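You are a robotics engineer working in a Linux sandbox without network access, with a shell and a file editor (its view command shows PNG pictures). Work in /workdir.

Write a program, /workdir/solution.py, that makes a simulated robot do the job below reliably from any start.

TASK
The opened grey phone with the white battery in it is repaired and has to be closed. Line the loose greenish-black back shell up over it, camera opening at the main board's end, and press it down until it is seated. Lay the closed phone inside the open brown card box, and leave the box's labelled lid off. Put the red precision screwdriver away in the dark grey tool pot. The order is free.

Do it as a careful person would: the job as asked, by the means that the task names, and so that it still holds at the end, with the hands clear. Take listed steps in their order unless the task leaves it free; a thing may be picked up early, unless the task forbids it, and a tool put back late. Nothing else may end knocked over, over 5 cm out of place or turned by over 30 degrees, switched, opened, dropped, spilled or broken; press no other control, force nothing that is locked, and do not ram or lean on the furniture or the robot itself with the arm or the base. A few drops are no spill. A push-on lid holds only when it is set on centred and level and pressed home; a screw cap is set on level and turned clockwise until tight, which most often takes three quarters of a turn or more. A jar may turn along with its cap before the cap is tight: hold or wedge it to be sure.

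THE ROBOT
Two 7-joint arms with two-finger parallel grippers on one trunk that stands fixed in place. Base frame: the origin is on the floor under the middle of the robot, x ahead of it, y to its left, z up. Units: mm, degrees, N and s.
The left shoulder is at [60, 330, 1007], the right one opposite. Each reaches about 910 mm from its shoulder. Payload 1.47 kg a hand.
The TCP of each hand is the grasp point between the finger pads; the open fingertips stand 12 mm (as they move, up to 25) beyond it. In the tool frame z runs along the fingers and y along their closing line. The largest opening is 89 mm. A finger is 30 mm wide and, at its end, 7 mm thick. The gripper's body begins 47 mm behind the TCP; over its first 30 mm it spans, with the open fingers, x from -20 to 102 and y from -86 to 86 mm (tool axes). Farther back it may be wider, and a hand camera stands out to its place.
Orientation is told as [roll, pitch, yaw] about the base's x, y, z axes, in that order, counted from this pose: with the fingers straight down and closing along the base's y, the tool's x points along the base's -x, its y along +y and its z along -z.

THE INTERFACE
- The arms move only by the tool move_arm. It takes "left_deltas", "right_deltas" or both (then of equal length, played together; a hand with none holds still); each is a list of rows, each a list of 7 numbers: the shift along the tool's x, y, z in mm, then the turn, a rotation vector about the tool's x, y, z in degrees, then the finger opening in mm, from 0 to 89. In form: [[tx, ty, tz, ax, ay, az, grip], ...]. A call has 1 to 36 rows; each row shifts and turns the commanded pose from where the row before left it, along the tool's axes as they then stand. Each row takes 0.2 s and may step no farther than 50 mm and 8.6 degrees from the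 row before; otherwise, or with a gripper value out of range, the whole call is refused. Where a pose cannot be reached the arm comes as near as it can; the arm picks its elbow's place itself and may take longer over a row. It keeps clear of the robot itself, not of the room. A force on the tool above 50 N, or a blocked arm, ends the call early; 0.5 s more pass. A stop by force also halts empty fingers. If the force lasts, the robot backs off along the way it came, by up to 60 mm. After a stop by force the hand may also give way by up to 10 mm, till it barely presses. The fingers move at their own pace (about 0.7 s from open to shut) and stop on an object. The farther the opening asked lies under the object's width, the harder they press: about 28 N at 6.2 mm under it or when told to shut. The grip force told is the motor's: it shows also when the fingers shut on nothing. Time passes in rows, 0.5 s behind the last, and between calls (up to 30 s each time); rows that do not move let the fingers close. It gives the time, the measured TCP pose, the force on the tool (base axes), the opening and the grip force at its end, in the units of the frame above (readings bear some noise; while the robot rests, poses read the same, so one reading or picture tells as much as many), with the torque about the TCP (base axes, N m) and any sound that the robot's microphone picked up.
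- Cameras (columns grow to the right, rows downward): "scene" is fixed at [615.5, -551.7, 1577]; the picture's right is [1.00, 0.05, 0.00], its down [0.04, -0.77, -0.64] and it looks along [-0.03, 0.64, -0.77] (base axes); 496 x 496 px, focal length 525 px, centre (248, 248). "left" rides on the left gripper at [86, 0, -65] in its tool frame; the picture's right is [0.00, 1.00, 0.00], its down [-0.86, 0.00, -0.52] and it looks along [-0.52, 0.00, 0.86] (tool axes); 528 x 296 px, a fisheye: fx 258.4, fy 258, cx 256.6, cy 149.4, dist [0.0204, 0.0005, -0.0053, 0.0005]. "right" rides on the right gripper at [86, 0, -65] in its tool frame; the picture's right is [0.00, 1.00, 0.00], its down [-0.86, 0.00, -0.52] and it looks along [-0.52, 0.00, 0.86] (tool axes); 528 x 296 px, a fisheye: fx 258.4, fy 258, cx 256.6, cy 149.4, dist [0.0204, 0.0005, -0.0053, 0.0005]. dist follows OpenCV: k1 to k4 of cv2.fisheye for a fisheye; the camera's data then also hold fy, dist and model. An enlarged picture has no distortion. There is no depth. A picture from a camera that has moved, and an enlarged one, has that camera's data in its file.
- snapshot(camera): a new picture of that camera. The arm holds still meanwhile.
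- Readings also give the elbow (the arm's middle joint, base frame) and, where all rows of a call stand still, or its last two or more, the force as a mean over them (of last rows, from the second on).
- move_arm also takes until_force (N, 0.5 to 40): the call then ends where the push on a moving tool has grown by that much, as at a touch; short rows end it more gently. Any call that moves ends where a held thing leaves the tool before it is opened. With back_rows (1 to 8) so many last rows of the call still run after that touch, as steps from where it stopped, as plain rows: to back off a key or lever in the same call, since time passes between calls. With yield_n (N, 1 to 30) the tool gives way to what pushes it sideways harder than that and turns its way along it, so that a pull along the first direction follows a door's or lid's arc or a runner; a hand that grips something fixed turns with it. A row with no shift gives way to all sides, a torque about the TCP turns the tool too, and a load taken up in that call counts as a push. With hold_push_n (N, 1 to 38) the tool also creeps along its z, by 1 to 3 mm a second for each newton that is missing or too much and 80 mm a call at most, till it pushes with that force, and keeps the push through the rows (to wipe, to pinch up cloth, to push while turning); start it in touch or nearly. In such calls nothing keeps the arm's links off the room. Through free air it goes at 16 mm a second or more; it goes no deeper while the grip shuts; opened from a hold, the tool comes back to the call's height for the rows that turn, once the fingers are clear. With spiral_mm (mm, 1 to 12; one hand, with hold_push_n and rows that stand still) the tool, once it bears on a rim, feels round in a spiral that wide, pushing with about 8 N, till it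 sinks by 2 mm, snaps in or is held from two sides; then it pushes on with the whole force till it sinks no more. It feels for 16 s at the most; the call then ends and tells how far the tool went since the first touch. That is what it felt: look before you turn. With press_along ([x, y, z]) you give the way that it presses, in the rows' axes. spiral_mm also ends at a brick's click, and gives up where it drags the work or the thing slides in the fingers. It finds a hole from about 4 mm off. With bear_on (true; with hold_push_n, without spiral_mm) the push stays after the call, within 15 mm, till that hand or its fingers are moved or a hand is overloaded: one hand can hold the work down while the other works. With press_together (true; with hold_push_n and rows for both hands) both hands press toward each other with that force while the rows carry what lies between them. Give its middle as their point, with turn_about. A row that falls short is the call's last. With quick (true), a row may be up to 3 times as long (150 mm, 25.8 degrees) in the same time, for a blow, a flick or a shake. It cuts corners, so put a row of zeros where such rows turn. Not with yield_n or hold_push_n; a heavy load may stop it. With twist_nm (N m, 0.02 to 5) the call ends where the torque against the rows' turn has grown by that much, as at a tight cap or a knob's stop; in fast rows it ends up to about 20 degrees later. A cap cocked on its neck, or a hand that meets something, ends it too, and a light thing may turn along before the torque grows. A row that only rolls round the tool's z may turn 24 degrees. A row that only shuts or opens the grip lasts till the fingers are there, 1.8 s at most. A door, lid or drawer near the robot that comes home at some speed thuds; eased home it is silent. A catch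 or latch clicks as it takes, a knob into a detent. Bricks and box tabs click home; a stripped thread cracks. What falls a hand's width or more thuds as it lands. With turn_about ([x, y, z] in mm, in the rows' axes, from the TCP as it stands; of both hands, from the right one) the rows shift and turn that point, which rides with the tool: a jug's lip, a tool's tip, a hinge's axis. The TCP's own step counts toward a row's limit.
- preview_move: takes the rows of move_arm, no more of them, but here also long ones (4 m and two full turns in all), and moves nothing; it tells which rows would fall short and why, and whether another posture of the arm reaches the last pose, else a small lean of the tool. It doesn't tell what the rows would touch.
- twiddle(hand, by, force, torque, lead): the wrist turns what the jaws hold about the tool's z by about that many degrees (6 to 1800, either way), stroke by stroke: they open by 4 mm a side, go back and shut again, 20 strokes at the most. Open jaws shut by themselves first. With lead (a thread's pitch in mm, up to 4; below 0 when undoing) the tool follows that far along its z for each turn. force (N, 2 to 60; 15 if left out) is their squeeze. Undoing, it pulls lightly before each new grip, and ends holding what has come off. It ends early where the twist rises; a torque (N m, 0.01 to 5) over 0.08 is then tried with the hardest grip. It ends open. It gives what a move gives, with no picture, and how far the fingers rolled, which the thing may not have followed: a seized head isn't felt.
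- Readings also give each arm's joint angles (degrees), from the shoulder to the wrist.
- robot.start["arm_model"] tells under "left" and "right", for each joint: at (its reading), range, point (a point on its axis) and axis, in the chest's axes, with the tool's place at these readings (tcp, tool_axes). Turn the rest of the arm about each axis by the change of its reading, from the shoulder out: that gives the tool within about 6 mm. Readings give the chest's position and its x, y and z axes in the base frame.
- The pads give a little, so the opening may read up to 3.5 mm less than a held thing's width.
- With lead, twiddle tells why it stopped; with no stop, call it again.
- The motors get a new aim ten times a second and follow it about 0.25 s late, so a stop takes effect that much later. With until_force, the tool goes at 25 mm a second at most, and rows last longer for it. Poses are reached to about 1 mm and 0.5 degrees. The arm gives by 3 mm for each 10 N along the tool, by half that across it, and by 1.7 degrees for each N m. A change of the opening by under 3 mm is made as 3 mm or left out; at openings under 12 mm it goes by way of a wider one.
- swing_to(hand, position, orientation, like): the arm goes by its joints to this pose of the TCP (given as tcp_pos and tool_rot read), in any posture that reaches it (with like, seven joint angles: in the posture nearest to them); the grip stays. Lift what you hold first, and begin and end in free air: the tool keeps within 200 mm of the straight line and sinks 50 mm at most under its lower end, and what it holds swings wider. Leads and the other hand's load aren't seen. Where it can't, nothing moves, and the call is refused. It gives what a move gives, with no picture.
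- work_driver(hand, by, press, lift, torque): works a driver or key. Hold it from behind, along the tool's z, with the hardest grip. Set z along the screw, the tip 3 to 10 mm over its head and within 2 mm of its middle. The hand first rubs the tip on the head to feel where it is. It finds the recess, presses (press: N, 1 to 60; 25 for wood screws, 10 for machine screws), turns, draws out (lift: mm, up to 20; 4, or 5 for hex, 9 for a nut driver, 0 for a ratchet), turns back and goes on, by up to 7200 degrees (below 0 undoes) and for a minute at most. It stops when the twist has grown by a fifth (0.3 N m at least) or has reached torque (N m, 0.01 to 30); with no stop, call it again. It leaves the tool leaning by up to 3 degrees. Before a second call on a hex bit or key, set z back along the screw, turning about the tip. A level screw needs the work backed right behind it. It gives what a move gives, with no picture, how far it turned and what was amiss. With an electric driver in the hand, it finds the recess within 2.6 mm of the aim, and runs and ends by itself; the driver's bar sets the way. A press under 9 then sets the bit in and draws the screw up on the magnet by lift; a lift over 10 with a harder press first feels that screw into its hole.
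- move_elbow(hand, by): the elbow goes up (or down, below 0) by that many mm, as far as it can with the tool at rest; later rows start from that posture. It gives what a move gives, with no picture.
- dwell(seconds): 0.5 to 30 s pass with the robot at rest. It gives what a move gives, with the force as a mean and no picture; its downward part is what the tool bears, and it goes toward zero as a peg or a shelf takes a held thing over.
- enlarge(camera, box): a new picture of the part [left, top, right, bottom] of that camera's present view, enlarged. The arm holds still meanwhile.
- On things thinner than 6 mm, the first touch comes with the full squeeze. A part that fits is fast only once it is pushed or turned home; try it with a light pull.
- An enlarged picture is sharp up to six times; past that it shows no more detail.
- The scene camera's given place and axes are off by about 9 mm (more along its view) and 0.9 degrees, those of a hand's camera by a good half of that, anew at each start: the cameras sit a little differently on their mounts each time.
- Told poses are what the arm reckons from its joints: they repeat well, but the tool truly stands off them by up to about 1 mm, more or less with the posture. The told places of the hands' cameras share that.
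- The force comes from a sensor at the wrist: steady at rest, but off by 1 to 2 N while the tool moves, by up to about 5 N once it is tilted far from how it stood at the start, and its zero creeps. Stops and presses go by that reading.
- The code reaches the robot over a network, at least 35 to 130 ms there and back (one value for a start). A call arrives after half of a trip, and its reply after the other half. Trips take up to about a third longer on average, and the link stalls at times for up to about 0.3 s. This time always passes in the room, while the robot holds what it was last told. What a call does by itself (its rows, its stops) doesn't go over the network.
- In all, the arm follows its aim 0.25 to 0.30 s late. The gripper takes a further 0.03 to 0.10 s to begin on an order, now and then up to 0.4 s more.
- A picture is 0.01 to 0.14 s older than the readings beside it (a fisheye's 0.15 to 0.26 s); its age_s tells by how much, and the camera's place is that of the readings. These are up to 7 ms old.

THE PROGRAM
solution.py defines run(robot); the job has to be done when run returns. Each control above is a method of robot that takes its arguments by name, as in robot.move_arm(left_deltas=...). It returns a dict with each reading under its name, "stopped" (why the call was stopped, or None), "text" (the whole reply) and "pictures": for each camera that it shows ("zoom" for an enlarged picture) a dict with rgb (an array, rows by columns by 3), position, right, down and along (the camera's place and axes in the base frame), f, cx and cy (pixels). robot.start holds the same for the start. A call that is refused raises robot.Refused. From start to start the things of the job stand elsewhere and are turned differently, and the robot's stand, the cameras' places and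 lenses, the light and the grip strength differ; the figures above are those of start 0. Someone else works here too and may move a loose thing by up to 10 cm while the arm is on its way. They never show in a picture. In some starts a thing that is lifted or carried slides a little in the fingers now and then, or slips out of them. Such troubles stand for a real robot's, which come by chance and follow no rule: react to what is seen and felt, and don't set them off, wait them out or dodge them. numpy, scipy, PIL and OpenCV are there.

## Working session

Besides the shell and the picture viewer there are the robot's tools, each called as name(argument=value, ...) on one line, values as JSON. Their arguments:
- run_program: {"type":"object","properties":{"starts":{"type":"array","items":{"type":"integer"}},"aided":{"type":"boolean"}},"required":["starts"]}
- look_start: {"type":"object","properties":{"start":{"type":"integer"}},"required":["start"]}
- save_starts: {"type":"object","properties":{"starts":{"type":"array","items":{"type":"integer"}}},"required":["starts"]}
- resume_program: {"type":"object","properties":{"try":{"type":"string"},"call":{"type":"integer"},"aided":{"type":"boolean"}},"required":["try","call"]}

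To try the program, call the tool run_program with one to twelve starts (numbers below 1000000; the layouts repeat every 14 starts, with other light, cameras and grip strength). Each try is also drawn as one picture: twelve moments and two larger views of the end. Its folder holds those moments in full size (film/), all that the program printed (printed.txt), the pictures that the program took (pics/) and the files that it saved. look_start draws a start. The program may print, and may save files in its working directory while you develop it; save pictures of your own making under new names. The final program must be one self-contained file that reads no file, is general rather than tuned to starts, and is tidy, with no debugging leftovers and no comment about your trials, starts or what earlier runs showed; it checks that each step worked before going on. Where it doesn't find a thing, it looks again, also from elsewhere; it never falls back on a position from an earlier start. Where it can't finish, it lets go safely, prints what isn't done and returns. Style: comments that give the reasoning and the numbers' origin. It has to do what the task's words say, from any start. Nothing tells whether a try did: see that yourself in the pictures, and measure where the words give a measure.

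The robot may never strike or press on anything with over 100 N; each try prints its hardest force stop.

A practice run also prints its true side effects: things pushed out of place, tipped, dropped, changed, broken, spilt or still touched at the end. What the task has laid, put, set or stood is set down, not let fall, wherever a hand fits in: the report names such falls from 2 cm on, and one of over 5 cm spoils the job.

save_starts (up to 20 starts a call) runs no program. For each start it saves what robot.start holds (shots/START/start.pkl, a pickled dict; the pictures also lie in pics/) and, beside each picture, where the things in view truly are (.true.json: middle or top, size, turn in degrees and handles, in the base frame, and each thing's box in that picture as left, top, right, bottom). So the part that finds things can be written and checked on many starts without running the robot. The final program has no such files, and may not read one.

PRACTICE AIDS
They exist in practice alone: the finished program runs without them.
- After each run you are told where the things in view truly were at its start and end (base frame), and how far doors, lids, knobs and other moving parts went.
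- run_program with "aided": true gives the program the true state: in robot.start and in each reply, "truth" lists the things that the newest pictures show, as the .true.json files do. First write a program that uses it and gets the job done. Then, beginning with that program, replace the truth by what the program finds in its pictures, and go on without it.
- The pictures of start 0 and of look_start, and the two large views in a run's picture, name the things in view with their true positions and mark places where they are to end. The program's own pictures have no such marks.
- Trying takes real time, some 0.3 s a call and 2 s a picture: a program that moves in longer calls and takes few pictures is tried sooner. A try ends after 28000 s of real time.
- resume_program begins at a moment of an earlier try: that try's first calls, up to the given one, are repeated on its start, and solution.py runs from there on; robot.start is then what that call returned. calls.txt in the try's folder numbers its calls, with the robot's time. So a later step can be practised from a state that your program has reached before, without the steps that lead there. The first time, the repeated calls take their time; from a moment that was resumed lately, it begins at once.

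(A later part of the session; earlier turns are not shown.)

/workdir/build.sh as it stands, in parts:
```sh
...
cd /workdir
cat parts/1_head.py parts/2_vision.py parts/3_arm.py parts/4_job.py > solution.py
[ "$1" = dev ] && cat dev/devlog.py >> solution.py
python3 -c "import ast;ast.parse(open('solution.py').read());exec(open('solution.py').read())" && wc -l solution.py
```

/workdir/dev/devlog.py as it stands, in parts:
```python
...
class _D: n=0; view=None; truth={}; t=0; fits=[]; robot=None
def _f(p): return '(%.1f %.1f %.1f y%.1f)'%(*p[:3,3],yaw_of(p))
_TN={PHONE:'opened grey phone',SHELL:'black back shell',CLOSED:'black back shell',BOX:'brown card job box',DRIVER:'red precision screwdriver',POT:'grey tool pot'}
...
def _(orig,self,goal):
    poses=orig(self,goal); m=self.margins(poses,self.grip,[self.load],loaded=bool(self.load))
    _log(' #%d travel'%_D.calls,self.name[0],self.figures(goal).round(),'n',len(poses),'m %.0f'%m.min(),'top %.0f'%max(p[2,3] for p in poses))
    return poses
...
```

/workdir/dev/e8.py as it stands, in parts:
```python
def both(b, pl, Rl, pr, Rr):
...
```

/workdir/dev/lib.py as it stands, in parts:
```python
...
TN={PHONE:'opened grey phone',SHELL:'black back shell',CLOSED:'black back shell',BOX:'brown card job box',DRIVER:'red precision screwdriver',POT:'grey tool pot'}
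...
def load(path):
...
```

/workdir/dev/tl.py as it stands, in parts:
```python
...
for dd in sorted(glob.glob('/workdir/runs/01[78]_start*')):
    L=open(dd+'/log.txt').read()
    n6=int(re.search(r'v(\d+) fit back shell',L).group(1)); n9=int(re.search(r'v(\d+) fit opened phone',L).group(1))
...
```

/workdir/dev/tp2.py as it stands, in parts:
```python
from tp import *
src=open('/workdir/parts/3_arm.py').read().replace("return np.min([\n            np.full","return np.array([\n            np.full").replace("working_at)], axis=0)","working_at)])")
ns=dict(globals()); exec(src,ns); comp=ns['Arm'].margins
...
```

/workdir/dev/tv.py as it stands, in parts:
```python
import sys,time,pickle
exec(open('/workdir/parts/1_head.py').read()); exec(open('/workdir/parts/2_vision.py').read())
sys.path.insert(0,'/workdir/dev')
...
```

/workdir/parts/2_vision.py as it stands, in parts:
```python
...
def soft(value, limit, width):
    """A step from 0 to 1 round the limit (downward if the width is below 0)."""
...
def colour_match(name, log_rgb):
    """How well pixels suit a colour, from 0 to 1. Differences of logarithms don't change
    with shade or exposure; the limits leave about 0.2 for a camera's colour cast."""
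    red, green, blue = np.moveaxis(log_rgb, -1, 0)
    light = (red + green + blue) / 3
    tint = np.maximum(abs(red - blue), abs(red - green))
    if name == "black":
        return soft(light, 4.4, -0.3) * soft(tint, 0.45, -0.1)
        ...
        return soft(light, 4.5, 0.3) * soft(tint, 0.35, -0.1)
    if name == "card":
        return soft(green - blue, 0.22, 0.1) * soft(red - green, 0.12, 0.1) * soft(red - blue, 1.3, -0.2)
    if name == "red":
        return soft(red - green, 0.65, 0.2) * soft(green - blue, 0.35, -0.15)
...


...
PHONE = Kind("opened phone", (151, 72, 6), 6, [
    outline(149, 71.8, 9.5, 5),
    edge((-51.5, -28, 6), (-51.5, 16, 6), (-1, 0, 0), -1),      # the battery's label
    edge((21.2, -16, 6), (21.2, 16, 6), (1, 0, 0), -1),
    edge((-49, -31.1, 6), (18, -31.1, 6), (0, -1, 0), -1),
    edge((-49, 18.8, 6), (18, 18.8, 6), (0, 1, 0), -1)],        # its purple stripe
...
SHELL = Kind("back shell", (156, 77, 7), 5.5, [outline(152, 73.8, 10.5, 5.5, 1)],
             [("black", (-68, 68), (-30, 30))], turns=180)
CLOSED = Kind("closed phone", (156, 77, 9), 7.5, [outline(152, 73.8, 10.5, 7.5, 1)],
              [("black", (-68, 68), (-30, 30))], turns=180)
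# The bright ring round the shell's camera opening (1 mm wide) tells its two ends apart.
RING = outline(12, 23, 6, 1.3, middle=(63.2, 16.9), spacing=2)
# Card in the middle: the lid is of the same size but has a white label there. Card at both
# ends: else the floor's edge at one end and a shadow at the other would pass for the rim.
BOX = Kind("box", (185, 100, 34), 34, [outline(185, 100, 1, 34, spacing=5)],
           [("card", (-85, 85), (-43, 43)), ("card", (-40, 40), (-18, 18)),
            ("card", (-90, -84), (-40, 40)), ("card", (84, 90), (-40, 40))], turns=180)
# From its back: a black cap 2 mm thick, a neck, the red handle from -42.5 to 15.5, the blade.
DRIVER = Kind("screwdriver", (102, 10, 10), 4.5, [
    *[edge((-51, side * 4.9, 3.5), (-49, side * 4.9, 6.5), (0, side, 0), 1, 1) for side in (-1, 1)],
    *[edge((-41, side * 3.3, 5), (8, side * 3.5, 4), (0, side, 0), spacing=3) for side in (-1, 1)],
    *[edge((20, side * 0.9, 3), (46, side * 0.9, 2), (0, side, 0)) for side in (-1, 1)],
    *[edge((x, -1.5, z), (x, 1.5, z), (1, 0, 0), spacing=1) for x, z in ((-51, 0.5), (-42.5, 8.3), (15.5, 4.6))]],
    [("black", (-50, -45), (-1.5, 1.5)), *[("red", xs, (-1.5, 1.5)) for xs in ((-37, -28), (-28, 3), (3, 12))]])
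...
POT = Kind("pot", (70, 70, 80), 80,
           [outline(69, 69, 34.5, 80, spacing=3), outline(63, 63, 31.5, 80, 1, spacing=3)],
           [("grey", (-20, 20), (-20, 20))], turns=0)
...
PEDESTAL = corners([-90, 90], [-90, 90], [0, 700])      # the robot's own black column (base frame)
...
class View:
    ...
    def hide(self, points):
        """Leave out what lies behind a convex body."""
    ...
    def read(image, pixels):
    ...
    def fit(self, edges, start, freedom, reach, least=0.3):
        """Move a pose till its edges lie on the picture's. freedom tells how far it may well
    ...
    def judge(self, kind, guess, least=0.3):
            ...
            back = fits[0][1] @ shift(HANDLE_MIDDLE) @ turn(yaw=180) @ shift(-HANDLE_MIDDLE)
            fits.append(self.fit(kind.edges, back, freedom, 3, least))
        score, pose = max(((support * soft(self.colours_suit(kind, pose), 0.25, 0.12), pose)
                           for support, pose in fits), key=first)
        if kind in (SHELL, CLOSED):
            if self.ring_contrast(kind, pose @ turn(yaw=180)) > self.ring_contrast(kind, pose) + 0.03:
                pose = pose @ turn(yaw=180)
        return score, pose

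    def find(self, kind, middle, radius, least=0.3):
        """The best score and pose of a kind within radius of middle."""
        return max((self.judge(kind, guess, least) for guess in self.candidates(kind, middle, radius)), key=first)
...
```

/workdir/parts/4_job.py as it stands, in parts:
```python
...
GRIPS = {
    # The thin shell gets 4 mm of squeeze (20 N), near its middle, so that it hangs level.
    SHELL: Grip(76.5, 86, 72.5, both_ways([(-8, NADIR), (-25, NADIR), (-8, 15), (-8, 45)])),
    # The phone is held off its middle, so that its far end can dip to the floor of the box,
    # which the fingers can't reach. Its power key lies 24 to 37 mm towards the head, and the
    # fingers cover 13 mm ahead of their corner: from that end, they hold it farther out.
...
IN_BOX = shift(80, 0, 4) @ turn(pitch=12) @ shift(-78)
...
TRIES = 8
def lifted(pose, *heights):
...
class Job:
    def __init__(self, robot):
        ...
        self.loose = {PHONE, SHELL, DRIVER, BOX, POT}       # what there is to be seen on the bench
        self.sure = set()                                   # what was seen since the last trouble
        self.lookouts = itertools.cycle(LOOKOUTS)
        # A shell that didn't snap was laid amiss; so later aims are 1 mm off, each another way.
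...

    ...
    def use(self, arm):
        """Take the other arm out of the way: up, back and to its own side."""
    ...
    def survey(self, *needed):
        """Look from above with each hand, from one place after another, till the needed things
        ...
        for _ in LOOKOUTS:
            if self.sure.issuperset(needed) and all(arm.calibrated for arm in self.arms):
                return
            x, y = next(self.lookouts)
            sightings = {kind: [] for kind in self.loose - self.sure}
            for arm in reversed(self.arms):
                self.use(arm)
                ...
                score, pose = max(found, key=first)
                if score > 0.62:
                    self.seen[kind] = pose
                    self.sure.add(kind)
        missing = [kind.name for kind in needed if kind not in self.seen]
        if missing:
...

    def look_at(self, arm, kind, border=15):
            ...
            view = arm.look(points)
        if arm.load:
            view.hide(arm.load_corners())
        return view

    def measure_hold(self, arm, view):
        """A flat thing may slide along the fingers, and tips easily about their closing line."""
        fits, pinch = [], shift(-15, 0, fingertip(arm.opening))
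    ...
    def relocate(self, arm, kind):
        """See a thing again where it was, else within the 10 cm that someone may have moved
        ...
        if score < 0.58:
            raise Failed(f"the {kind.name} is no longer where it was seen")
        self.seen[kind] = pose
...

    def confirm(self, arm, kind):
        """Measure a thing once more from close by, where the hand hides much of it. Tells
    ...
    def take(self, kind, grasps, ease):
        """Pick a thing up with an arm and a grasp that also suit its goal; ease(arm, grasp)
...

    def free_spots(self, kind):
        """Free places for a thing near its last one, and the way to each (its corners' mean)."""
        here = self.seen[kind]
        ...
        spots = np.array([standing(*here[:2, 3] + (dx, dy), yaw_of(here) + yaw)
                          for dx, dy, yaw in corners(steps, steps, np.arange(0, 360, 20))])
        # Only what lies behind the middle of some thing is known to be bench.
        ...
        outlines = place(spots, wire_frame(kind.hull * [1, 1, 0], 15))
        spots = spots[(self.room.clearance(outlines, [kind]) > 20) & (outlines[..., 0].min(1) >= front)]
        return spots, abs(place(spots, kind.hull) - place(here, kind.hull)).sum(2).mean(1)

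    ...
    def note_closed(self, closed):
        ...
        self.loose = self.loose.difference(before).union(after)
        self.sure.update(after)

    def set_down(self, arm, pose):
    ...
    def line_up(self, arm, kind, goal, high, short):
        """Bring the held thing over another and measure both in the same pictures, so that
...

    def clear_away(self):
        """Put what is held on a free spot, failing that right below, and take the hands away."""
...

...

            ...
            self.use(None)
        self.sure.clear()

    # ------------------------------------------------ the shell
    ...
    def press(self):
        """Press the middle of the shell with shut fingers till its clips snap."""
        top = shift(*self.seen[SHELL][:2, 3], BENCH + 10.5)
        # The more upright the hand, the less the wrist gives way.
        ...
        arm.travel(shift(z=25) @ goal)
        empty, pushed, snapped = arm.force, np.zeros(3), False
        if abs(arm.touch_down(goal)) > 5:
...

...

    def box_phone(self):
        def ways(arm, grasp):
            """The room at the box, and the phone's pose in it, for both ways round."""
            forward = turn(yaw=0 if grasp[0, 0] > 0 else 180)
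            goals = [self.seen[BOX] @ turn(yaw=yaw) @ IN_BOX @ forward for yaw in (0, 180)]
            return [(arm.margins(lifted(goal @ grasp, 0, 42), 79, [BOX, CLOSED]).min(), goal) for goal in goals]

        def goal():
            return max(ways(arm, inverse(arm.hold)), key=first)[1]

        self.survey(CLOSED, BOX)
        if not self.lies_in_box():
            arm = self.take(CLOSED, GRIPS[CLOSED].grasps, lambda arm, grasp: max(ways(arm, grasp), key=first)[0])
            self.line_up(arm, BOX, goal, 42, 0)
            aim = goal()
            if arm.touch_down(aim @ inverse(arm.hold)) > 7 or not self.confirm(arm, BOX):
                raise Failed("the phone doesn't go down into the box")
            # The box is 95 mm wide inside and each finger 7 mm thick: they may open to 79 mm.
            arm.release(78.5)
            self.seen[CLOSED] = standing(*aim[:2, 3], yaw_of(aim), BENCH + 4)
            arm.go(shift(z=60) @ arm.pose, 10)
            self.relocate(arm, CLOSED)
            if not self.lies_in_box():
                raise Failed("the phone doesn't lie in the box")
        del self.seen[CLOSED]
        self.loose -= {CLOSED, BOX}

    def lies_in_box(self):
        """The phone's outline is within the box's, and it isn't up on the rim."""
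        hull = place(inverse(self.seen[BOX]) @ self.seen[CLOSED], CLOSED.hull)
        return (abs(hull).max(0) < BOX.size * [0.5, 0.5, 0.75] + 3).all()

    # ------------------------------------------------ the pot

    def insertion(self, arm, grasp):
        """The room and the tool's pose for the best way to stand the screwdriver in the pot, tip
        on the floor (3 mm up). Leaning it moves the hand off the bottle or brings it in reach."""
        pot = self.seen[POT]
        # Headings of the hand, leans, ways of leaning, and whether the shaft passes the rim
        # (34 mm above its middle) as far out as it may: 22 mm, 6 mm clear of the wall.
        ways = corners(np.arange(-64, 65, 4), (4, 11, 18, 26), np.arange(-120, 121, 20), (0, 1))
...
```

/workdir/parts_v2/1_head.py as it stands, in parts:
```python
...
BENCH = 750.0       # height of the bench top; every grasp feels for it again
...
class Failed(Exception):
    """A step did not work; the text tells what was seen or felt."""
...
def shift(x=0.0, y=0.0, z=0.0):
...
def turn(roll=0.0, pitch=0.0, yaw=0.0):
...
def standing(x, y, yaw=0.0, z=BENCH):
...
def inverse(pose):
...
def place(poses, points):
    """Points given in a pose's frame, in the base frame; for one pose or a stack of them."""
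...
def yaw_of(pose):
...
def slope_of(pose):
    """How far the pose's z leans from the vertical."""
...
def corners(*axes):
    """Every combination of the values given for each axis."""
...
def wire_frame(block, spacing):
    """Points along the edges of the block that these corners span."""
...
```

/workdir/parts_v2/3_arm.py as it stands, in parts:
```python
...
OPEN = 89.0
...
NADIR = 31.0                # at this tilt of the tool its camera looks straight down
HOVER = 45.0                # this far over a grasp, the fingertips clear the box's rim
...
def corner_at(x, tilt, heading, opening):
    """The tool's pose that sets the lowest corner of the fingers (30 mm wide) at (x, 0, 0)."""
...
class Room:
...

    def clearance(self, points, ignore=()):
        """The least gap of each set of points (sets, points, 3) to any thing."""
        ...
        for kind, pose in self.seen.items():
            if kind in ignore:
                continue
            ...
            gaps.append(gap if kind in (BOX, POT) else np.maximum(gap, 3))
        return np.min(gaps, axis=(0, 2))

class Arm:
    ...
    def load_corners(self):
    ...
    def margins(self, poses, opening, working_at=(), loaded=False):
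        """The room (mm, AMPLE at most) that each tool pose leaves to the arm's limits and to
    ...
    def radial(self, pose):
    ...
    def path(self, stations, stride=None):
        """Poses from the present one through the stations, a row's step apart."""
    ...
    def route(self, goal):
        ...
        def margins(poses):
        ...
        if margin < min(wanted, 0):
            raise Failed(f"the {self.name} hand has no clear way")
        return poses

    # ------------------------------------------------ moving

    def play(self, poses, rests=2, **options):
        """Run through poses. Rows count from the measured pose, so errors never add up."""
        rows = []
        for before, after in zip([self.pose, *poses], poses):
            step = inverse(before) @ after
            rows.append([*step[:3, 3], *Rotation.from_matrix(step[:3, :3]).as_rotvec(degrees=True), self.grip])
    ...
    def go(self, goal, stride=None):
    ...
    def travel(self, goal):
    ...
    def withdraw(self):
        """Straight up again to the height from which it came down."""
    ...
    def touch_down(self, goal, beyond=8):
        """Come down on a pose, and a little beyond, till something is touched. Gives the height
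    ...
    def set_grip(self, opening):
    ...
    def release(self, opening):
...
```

```bash
cd /workdir && python3 - <<'E'
def rep(a,b):
    global s
    assert s.count(a)==1,(s.count(a),a)
    s=s.replace(a,b)
p='parts/2_vision.py'; s=open(p).read()
rep('''    if name == "card":
        return soft(green - blue, 0.22, 0.1) * soft(red - green, 0.12, 0.1) * soft(red - blue, 1.3, -0.2)
''','''    if name == "brown":
        return soft(green - blue, 0.22, 0.1) * soft(red - green, 0.12, 0.1) * soft(red - blue, 1.3, -0.2)
    if name == "card":      # yellower (-0.14 by this measure) than the bench's wood (0.06)
        return colour_match("brown", log_rgb) * soft(red + blue - 2 * green, -0.03, -0.05)
''')
rep('''("card", (-90, -84), (-40, 40)), ("card", (84, 90), (-40, 40))]''','''("brown", (-90, -84), (-40, 40)), ("brown", (84, 90), (-40, 40))]''')
rep('''# Card in the middle: the lid is of the same size but has a white label there. Card at both
''','''# Card in the middle: the lid is of the same size but has a white label there. Brown at both
''')
rep('''# The bright ring''','''# Fallen on the box's rim (34 mm up), it leans across or along itself, or lies on top.
LEANS = [(20, -28, 0), (20, 28, 0), (20, 0, -16), (20, 0, 16), (34, 0, 0)]      # height, roll, pitch
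# The bright ring''')
rep('''            fits.append(self.fit(kind.edges, back, freedom, 3, least))
''','''            fits.append(self.fit(kind.edges, back, freedom, 3, least))
        if kind is CLOSED and fits[0][0] < 0.75:
            ray = guess[:3, 3] - self.camera[:3, 3]
            for height, roll, pitch in LEANS:
                raised = standing(*(guess[:3, 3] + ray / ray[2] * (BENCH + height - guess[2, 3]))[:2],
                                  yaw_of(guess), BENCH + height)
                support, pose = self.fit(kind.edges, raised @ turn(roll, pitch), (6, 6, 4, 3, 3, 4), 7, least)
                # More freedom fits anything better, which is worth about 0.08.
                fits.append((support - 0.08, pose))
''')
open(p,'w').write(s)

p='parts/3_arm.py'; s=open(p).read()
rep('''            raise Failed(f"the {self.name} hand has no clear way")
        return poses
''','''            raise Failed(f"the {self.name} hand has no clear way")
        if self.load is DRIVER and BOX in self.room.seen and len(poses) > 20:
            # Were it to slip over the box, it would lie on the phone where no finger fits. So a
            # long way is bowed out, away from the bench's edge, as far as helps and is clear.
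            bow = np.sin(np.linspace(0, np.pi, len(poses) + 1)[1:])
            ways = [np.array([shift(out * share) for share in bow]) @ poses for out in range(0, 181, 30)]
            poses = list(min((way for way in ways if margins(way).min() >= min(margin, wanted)),
                             key=lambda way: (self.room.beside(BOX, place(way @ self.hold, DRIVER.hull)) < 25).sum()))
        return poses
''')
rep('''    def clearance(self, points, ignore=()):''','''    def beside(self, kind, points):
        """How far points are from a thing, as seen from above."""
        x, y, _ = np.moveaxis(place(inverse(self.seen[kind]), points), -1, 0)
        if kind is POT:     # a tube, with a wall 3.5 mm thick
            return abs(np.hypot(x, y) - 33.25) - 1.75
        return np.maximum(abs(x) - kind.size[0] / 2, abs(y) - kind.size[1] / 2)

    def clearance(self, points, ignore=()):''')
a=s.index('            if kind in ignore:'); b=s.index('        return np.min(gaps')
s=s[:a]+'''            if kind not in ignore:
                gap = np.maximum(self.beside(kind, points), points[..., 2] - pose[2, 3] - kind.size[2])
                # Flat things are better avoided but bar no way: the hand comes down by touch.
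                gaps.append(gap if kind in (BOX, POT) else np.maximum(gap, 3))
'''+s[b:]
open(p,'w').write(s)

p='parts/4_job.py'; s=open(p).read()
rep('''        self.sure = set()                                   # what was seen since the last trouble
''','''        self.missed = set()                                 # what didn't show at its last place
''')
rep('''            if self.sure.issuperset(needed) and all(arm.calibrated for arm in self.arms):
                return
''','''            sightings = {kind: [] for kind in self.loose if kind in self.missed or kind not in self.seen}
            if sightings.keys().isdisjoint(needed) and all(arm.calibrated for arm in self.arms):
                return
''')
rep('''            sightings = {kind: [] for kind in self.loose - self.sure}
''','')
rep("                    self.sure.add(kind)\n","                    self.missed.discard(kind)\n")
rep("if score > 0.62:","if score > 0.6:")
rep('''            raise Failed(f"the {kind.name} is no longer''','''            self.missed.add(kind)
            raise Failed(f"the {kind.name} is no longer''')
rep("        self.sure.update(after)\n","")
rep("        self.sure.clear()\n","")
rep('''        if arm.load:
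            view.hide(arm.load_corners())
        return view
''','''        if arm.load:
            view.hide(arm.load_corners())
        elif kind is BOX and CLOSED in self.seen:
            view.hide(place(self.seen[CLOSED], CLOSED.hull))
        return view
''')
rep('''    def clear_away(self):''','''    def hover(self, point, height, tilts, opening):
        """Bring a hand's fingertips that high over a point, at the first tilt that leaves room
        (the more upright the hand, the less its wrist gives). Gives the arm and its pose at the point."""
        options = [(arm, shift(*point) @ corner_at(0, tilt, arm.radial(shift(*point)), opening))
                   for tilt in tilts for arm in self.working + self.arms]
        touchable = [SHELL, PHONE, CLOSED, BOX]
        _, arm, goal = max(((min(8, *arm.margins(lifted(goal, 0, height), opening, touchable)), arm, goal)
                            for arm, goal in options), key=first)
        self.use(arm)
        arm.set_grip(opening)
        arm.travel(shift(z=height) @ goal)
        return arm, goal

    def clear_away(self):''')
a=s.index("        top = shift(*self.seen[SHELL]"); b=s.index("        empty, pushed, snapped")
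s=s[:a]+'''        arm, goal = self.hover((*self.seen[SHELL][:2, 3], BENCH + 10.5), 25, range(8, 57, 4), 0)
'''+s[b:]
a=s.index("    def box_phone(self):"); b=s.index("    def lies_in_box(self):")
s=s[:a]+'''    def box_phone(self):
        self.survey(CLOSED, BOX)
        for _ in range(TRIES):
            # A finger with its bar needs 20 mm between the phone and the box.
            if self.room.beside(BOX, place(self.seen[CLOSED], wire_frame(CLOSED.hull, 15))).min() > 20:
                self.lay_phone()
            # The camera is 40 mm ahead of the fingertips, and from 110 mm up it sees all of both.
            x, y = (self.seen[CLOSED] + self.seen[BOX])[:2, 3] / 2
            arm, _ = self.hover((x - 40, y, BENCH + 110), 0, (NADIR, 40, 50), OPEN)
            self.relocate(arm, CLOSED)
            self.relocate(arm, BOX)
            if self.lies_in_box():
                del self.seen[CLOSED]
                self.loose -= {CLOSED, BOX}
                return
            self.slide_phone()
        raise Failed("the phone doesn't come to lie in the box")

    def lay_phone(self):
        def ways(arm, grasp):
            """The room at the box, and the phone's pose in it, for both ways round."""
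            forward = turn(yaw=0 if grasp[0, 0] > 0 else 180)
            goals = [self.seen[BOX] @ turn(yaw=yaw) @ IN_BOX @ forward for yaw in (0, 180)]
            return [(arm.margins(lifted(goal @ grasp, 0, 42), 79, [BOX, CLOSED]).min(), goal) for goal in goals]

        def goal():
            return max(ways(arm, inverse(arm.hold)), key=first)[1]

        arm = self.take(CLOSED, GRIPS[CLOSED].grasps, lambda arm, grasp: max(ways(arm, grasp), key=first)[0])
        self.line_up(arm, BOX, goal, 42, 0)
        aim = goal()
        if arm.touch_down(aim @ inverse(arm.hold)) > 7 or not self.confirm(arm, BOX):
            raise Failed("the phone doesn't go down into the box")
        # The box is 95 mm wide inside and each finger 7 mm thick: they may open to 79 mm.
        arm.release(78.5)
        self.seen[CLOSED] = standing(*aim[:2, 3], yaw_of(aim), BENCH + 4)
        arm.go(shift(z=60) @ arm.pose, 10)

    def slide_phone(self):
        """A phone that has fallen on the box or against it can't be grasped. With a fingertip on
        its back it is slid into the box if it is lined up over that, else to a free spot."""
        phone, box = self.seen[CLOSED], self.seen[BOX]
        if self.room.beside(BOX, phone[None, :3, 3]) < 0 and abs(phone[:2, 0] @ box[:2, 1]) < 0.35:
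            spot = box
        else:
            spots, ways = self.free_spots(CLOSED, [0])
            if not len(spots):
                raise Failed("there is no free spot for the phone")
            spot = spots[ways.argmin()]
        way = (spot - phone)[:3, 3] * [1, 1, 0]
        arm, goal = self.hover(place(phone, [(0, 0, CLOSED.size[2])])[0], HOVER, range(8, 57, 4), 0)
        if not -14 < arm.touch_down(goal, 15) < 20:
            raise Failed("the phone isn't felt where it was seen")
        # 5 N drag it along without harm, and the push follows it down when it leaves the rim.
        arm.play(arm.path([shift(*way) @ arm.pose], 4), hold_push_n=5, press_along=(-arm.pose[2, :3]).tolist())
        self.seen[CLOSED] = standing(*spot[:2, 3], yaw_of(phone), BENCH + 2)
        arm.withdraw()

'''+s[b:]
rep('''    def free_spots(self, kind):
        """Free places for a thing near its last one, and the way to each (its corners' mean)."""''','''    def free_spots(self, kind, turns=range(0, 360, 20)):
        """Free places for a thing near its last one, and the way to each (its corners' mean)."""''')
rep("corners(steps, steps, np.arange(0, 360, 20))])","corners(steps, steps, turns)])")
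rep("(self.room.clearance(outlines, [kind]) > 20)","(self.room.clearance(outlines, [kind]) > 25)")
open(p,'w').write(s)

p='dev/devlog.py'; s=open(p).read()
rep("""def _f(p): return '(%.1f %.1f %.1f y%.1f)'%(*p[:3,3],yaw_of(p))""","""def _f(p): return '(%.1f %.1f %.1f y%.1f t%.0f)'%(*p[:3,3],yaw_of(p),slope_of(p))""")
rep("""'top %.0f'%max(p[2,3] for p in poses))""","""'top %.0f'%max(p[2,3] for p in poses),'overbox %d'%(self.room.beside(BOX,place(np.array(poses)@self.hold,DRIVER.hull))<25).any(1).sum() if self.load is DRIVER and BOX in self.room.seen else '')""")
open(p,'w').write(s)
E
cd dev; cat > tf.py <<'E'
from lib import *
for s in (27,28,29,31,32,33):
    dd=f'/workdir/runs/019_start{s}'; L=open(dd+'/log.txt').read().split('DROP')[1]; out=[]
    for n in re.findall(r'v(\d+) find closed',L):
        d,v=load(f'{dd}/v{int(n):02d}.pkl'); v.hide(PEDESTAL); t=d['truth'].get(TN[CLOSED]); sc,p=v.find(CLOSED,d['tool'][:2,3]+[120,0],340,.9); sb,pb=v.find(BOX,d['tool'][:2,3]+[120,0],340,.9)
        out.append('%.2f e%.0f z%.0f t%.0f (%s) box %.2f'%(sc,np.linalg.norm(place(p,[(0,0,6)])[0,:2]-t['centre'][:2]),p[2,3],slope_of(p),t['tilt'],sb) if t else 'none %.2f'%sc)
    print(s,' | '.join(out))
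E
OMP_NUM_THREADS=1 python3 tf.py & OMP_NUM_THREADS=1 python3 ts.py box 018 | sed 's/  */ /g' | awk '{printf "%s ;", $0; if(NR%2==0) print ""}'; wait
```

```text
 018_start27 box 0.73 | box 0.69  ; 018_start28 box 0.82 | box 0.47* 13  ;
 018_start29 box 0.85 | box 0.61* 14  ; 018_start30 box 0.65 | box 0.73  ;
 018_start31 box 0.95 | box 0.67  ; 018_start32 box 0.79 | box 0.73  ;
 018_start33 box 0.89 | box 0.91  ; 018_start34 box 0.83 | box 0.02*756a  ;
 018_start35 box 0.80 | box 0.52* 10  ; 018_start36 box 0.83 | box 0.10*790  ;
 018_start37 box 0.79 | box 0.71  ; 018_start38 box 0.78 | box 0.79  ;
27 0.65 e17 z780 t9 (28) box 0.42 | 0.31 e279 z750 t0 (28) box 0.29 | 0.64 e40 z772 t25 (28) box 0.28 | none 0.46 | 0.61 e14 z769 t32 (28) box 0.34 | 0.69 e3 z770 t25 (28) box 0.17
28 0.53 e4 z787 t4 (28) box 0.02 | 0.31 e187 z750 t0 (28) box 0.02 | 0.70 e11 z750 t0 (28) box 0.14 | 0.49 e836 z772 t28 (28) box 0.01
29 0.76 e7 z749 t0 (0) box 0.93 | 0.69 e6 z749 t0 (0) box 0.93
31 0.70 e14 z769 t14 (0) box 0.94 | 0.60 e7 z751 t0 (0) box 0.89 | 0.70 e10 z779 t5 (0) box 0.97 | none 0.51 | 0.78 e4 z750 t0 (0) box 0.95 | 0.75 e3 z750 t0 (0) box 0.76
32 0.58 e14 z751 t0 (14) box 0.07 | 0.60 e8 z769 t16 (14) box 0.02 | 0.76 e4 z750 t0 (14) box 0.02 | none 0.47
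33 0.75 e6 z751 t0 (17) box 0.03 | 0.75 e1 z769 t15 (16) box 0.01
```

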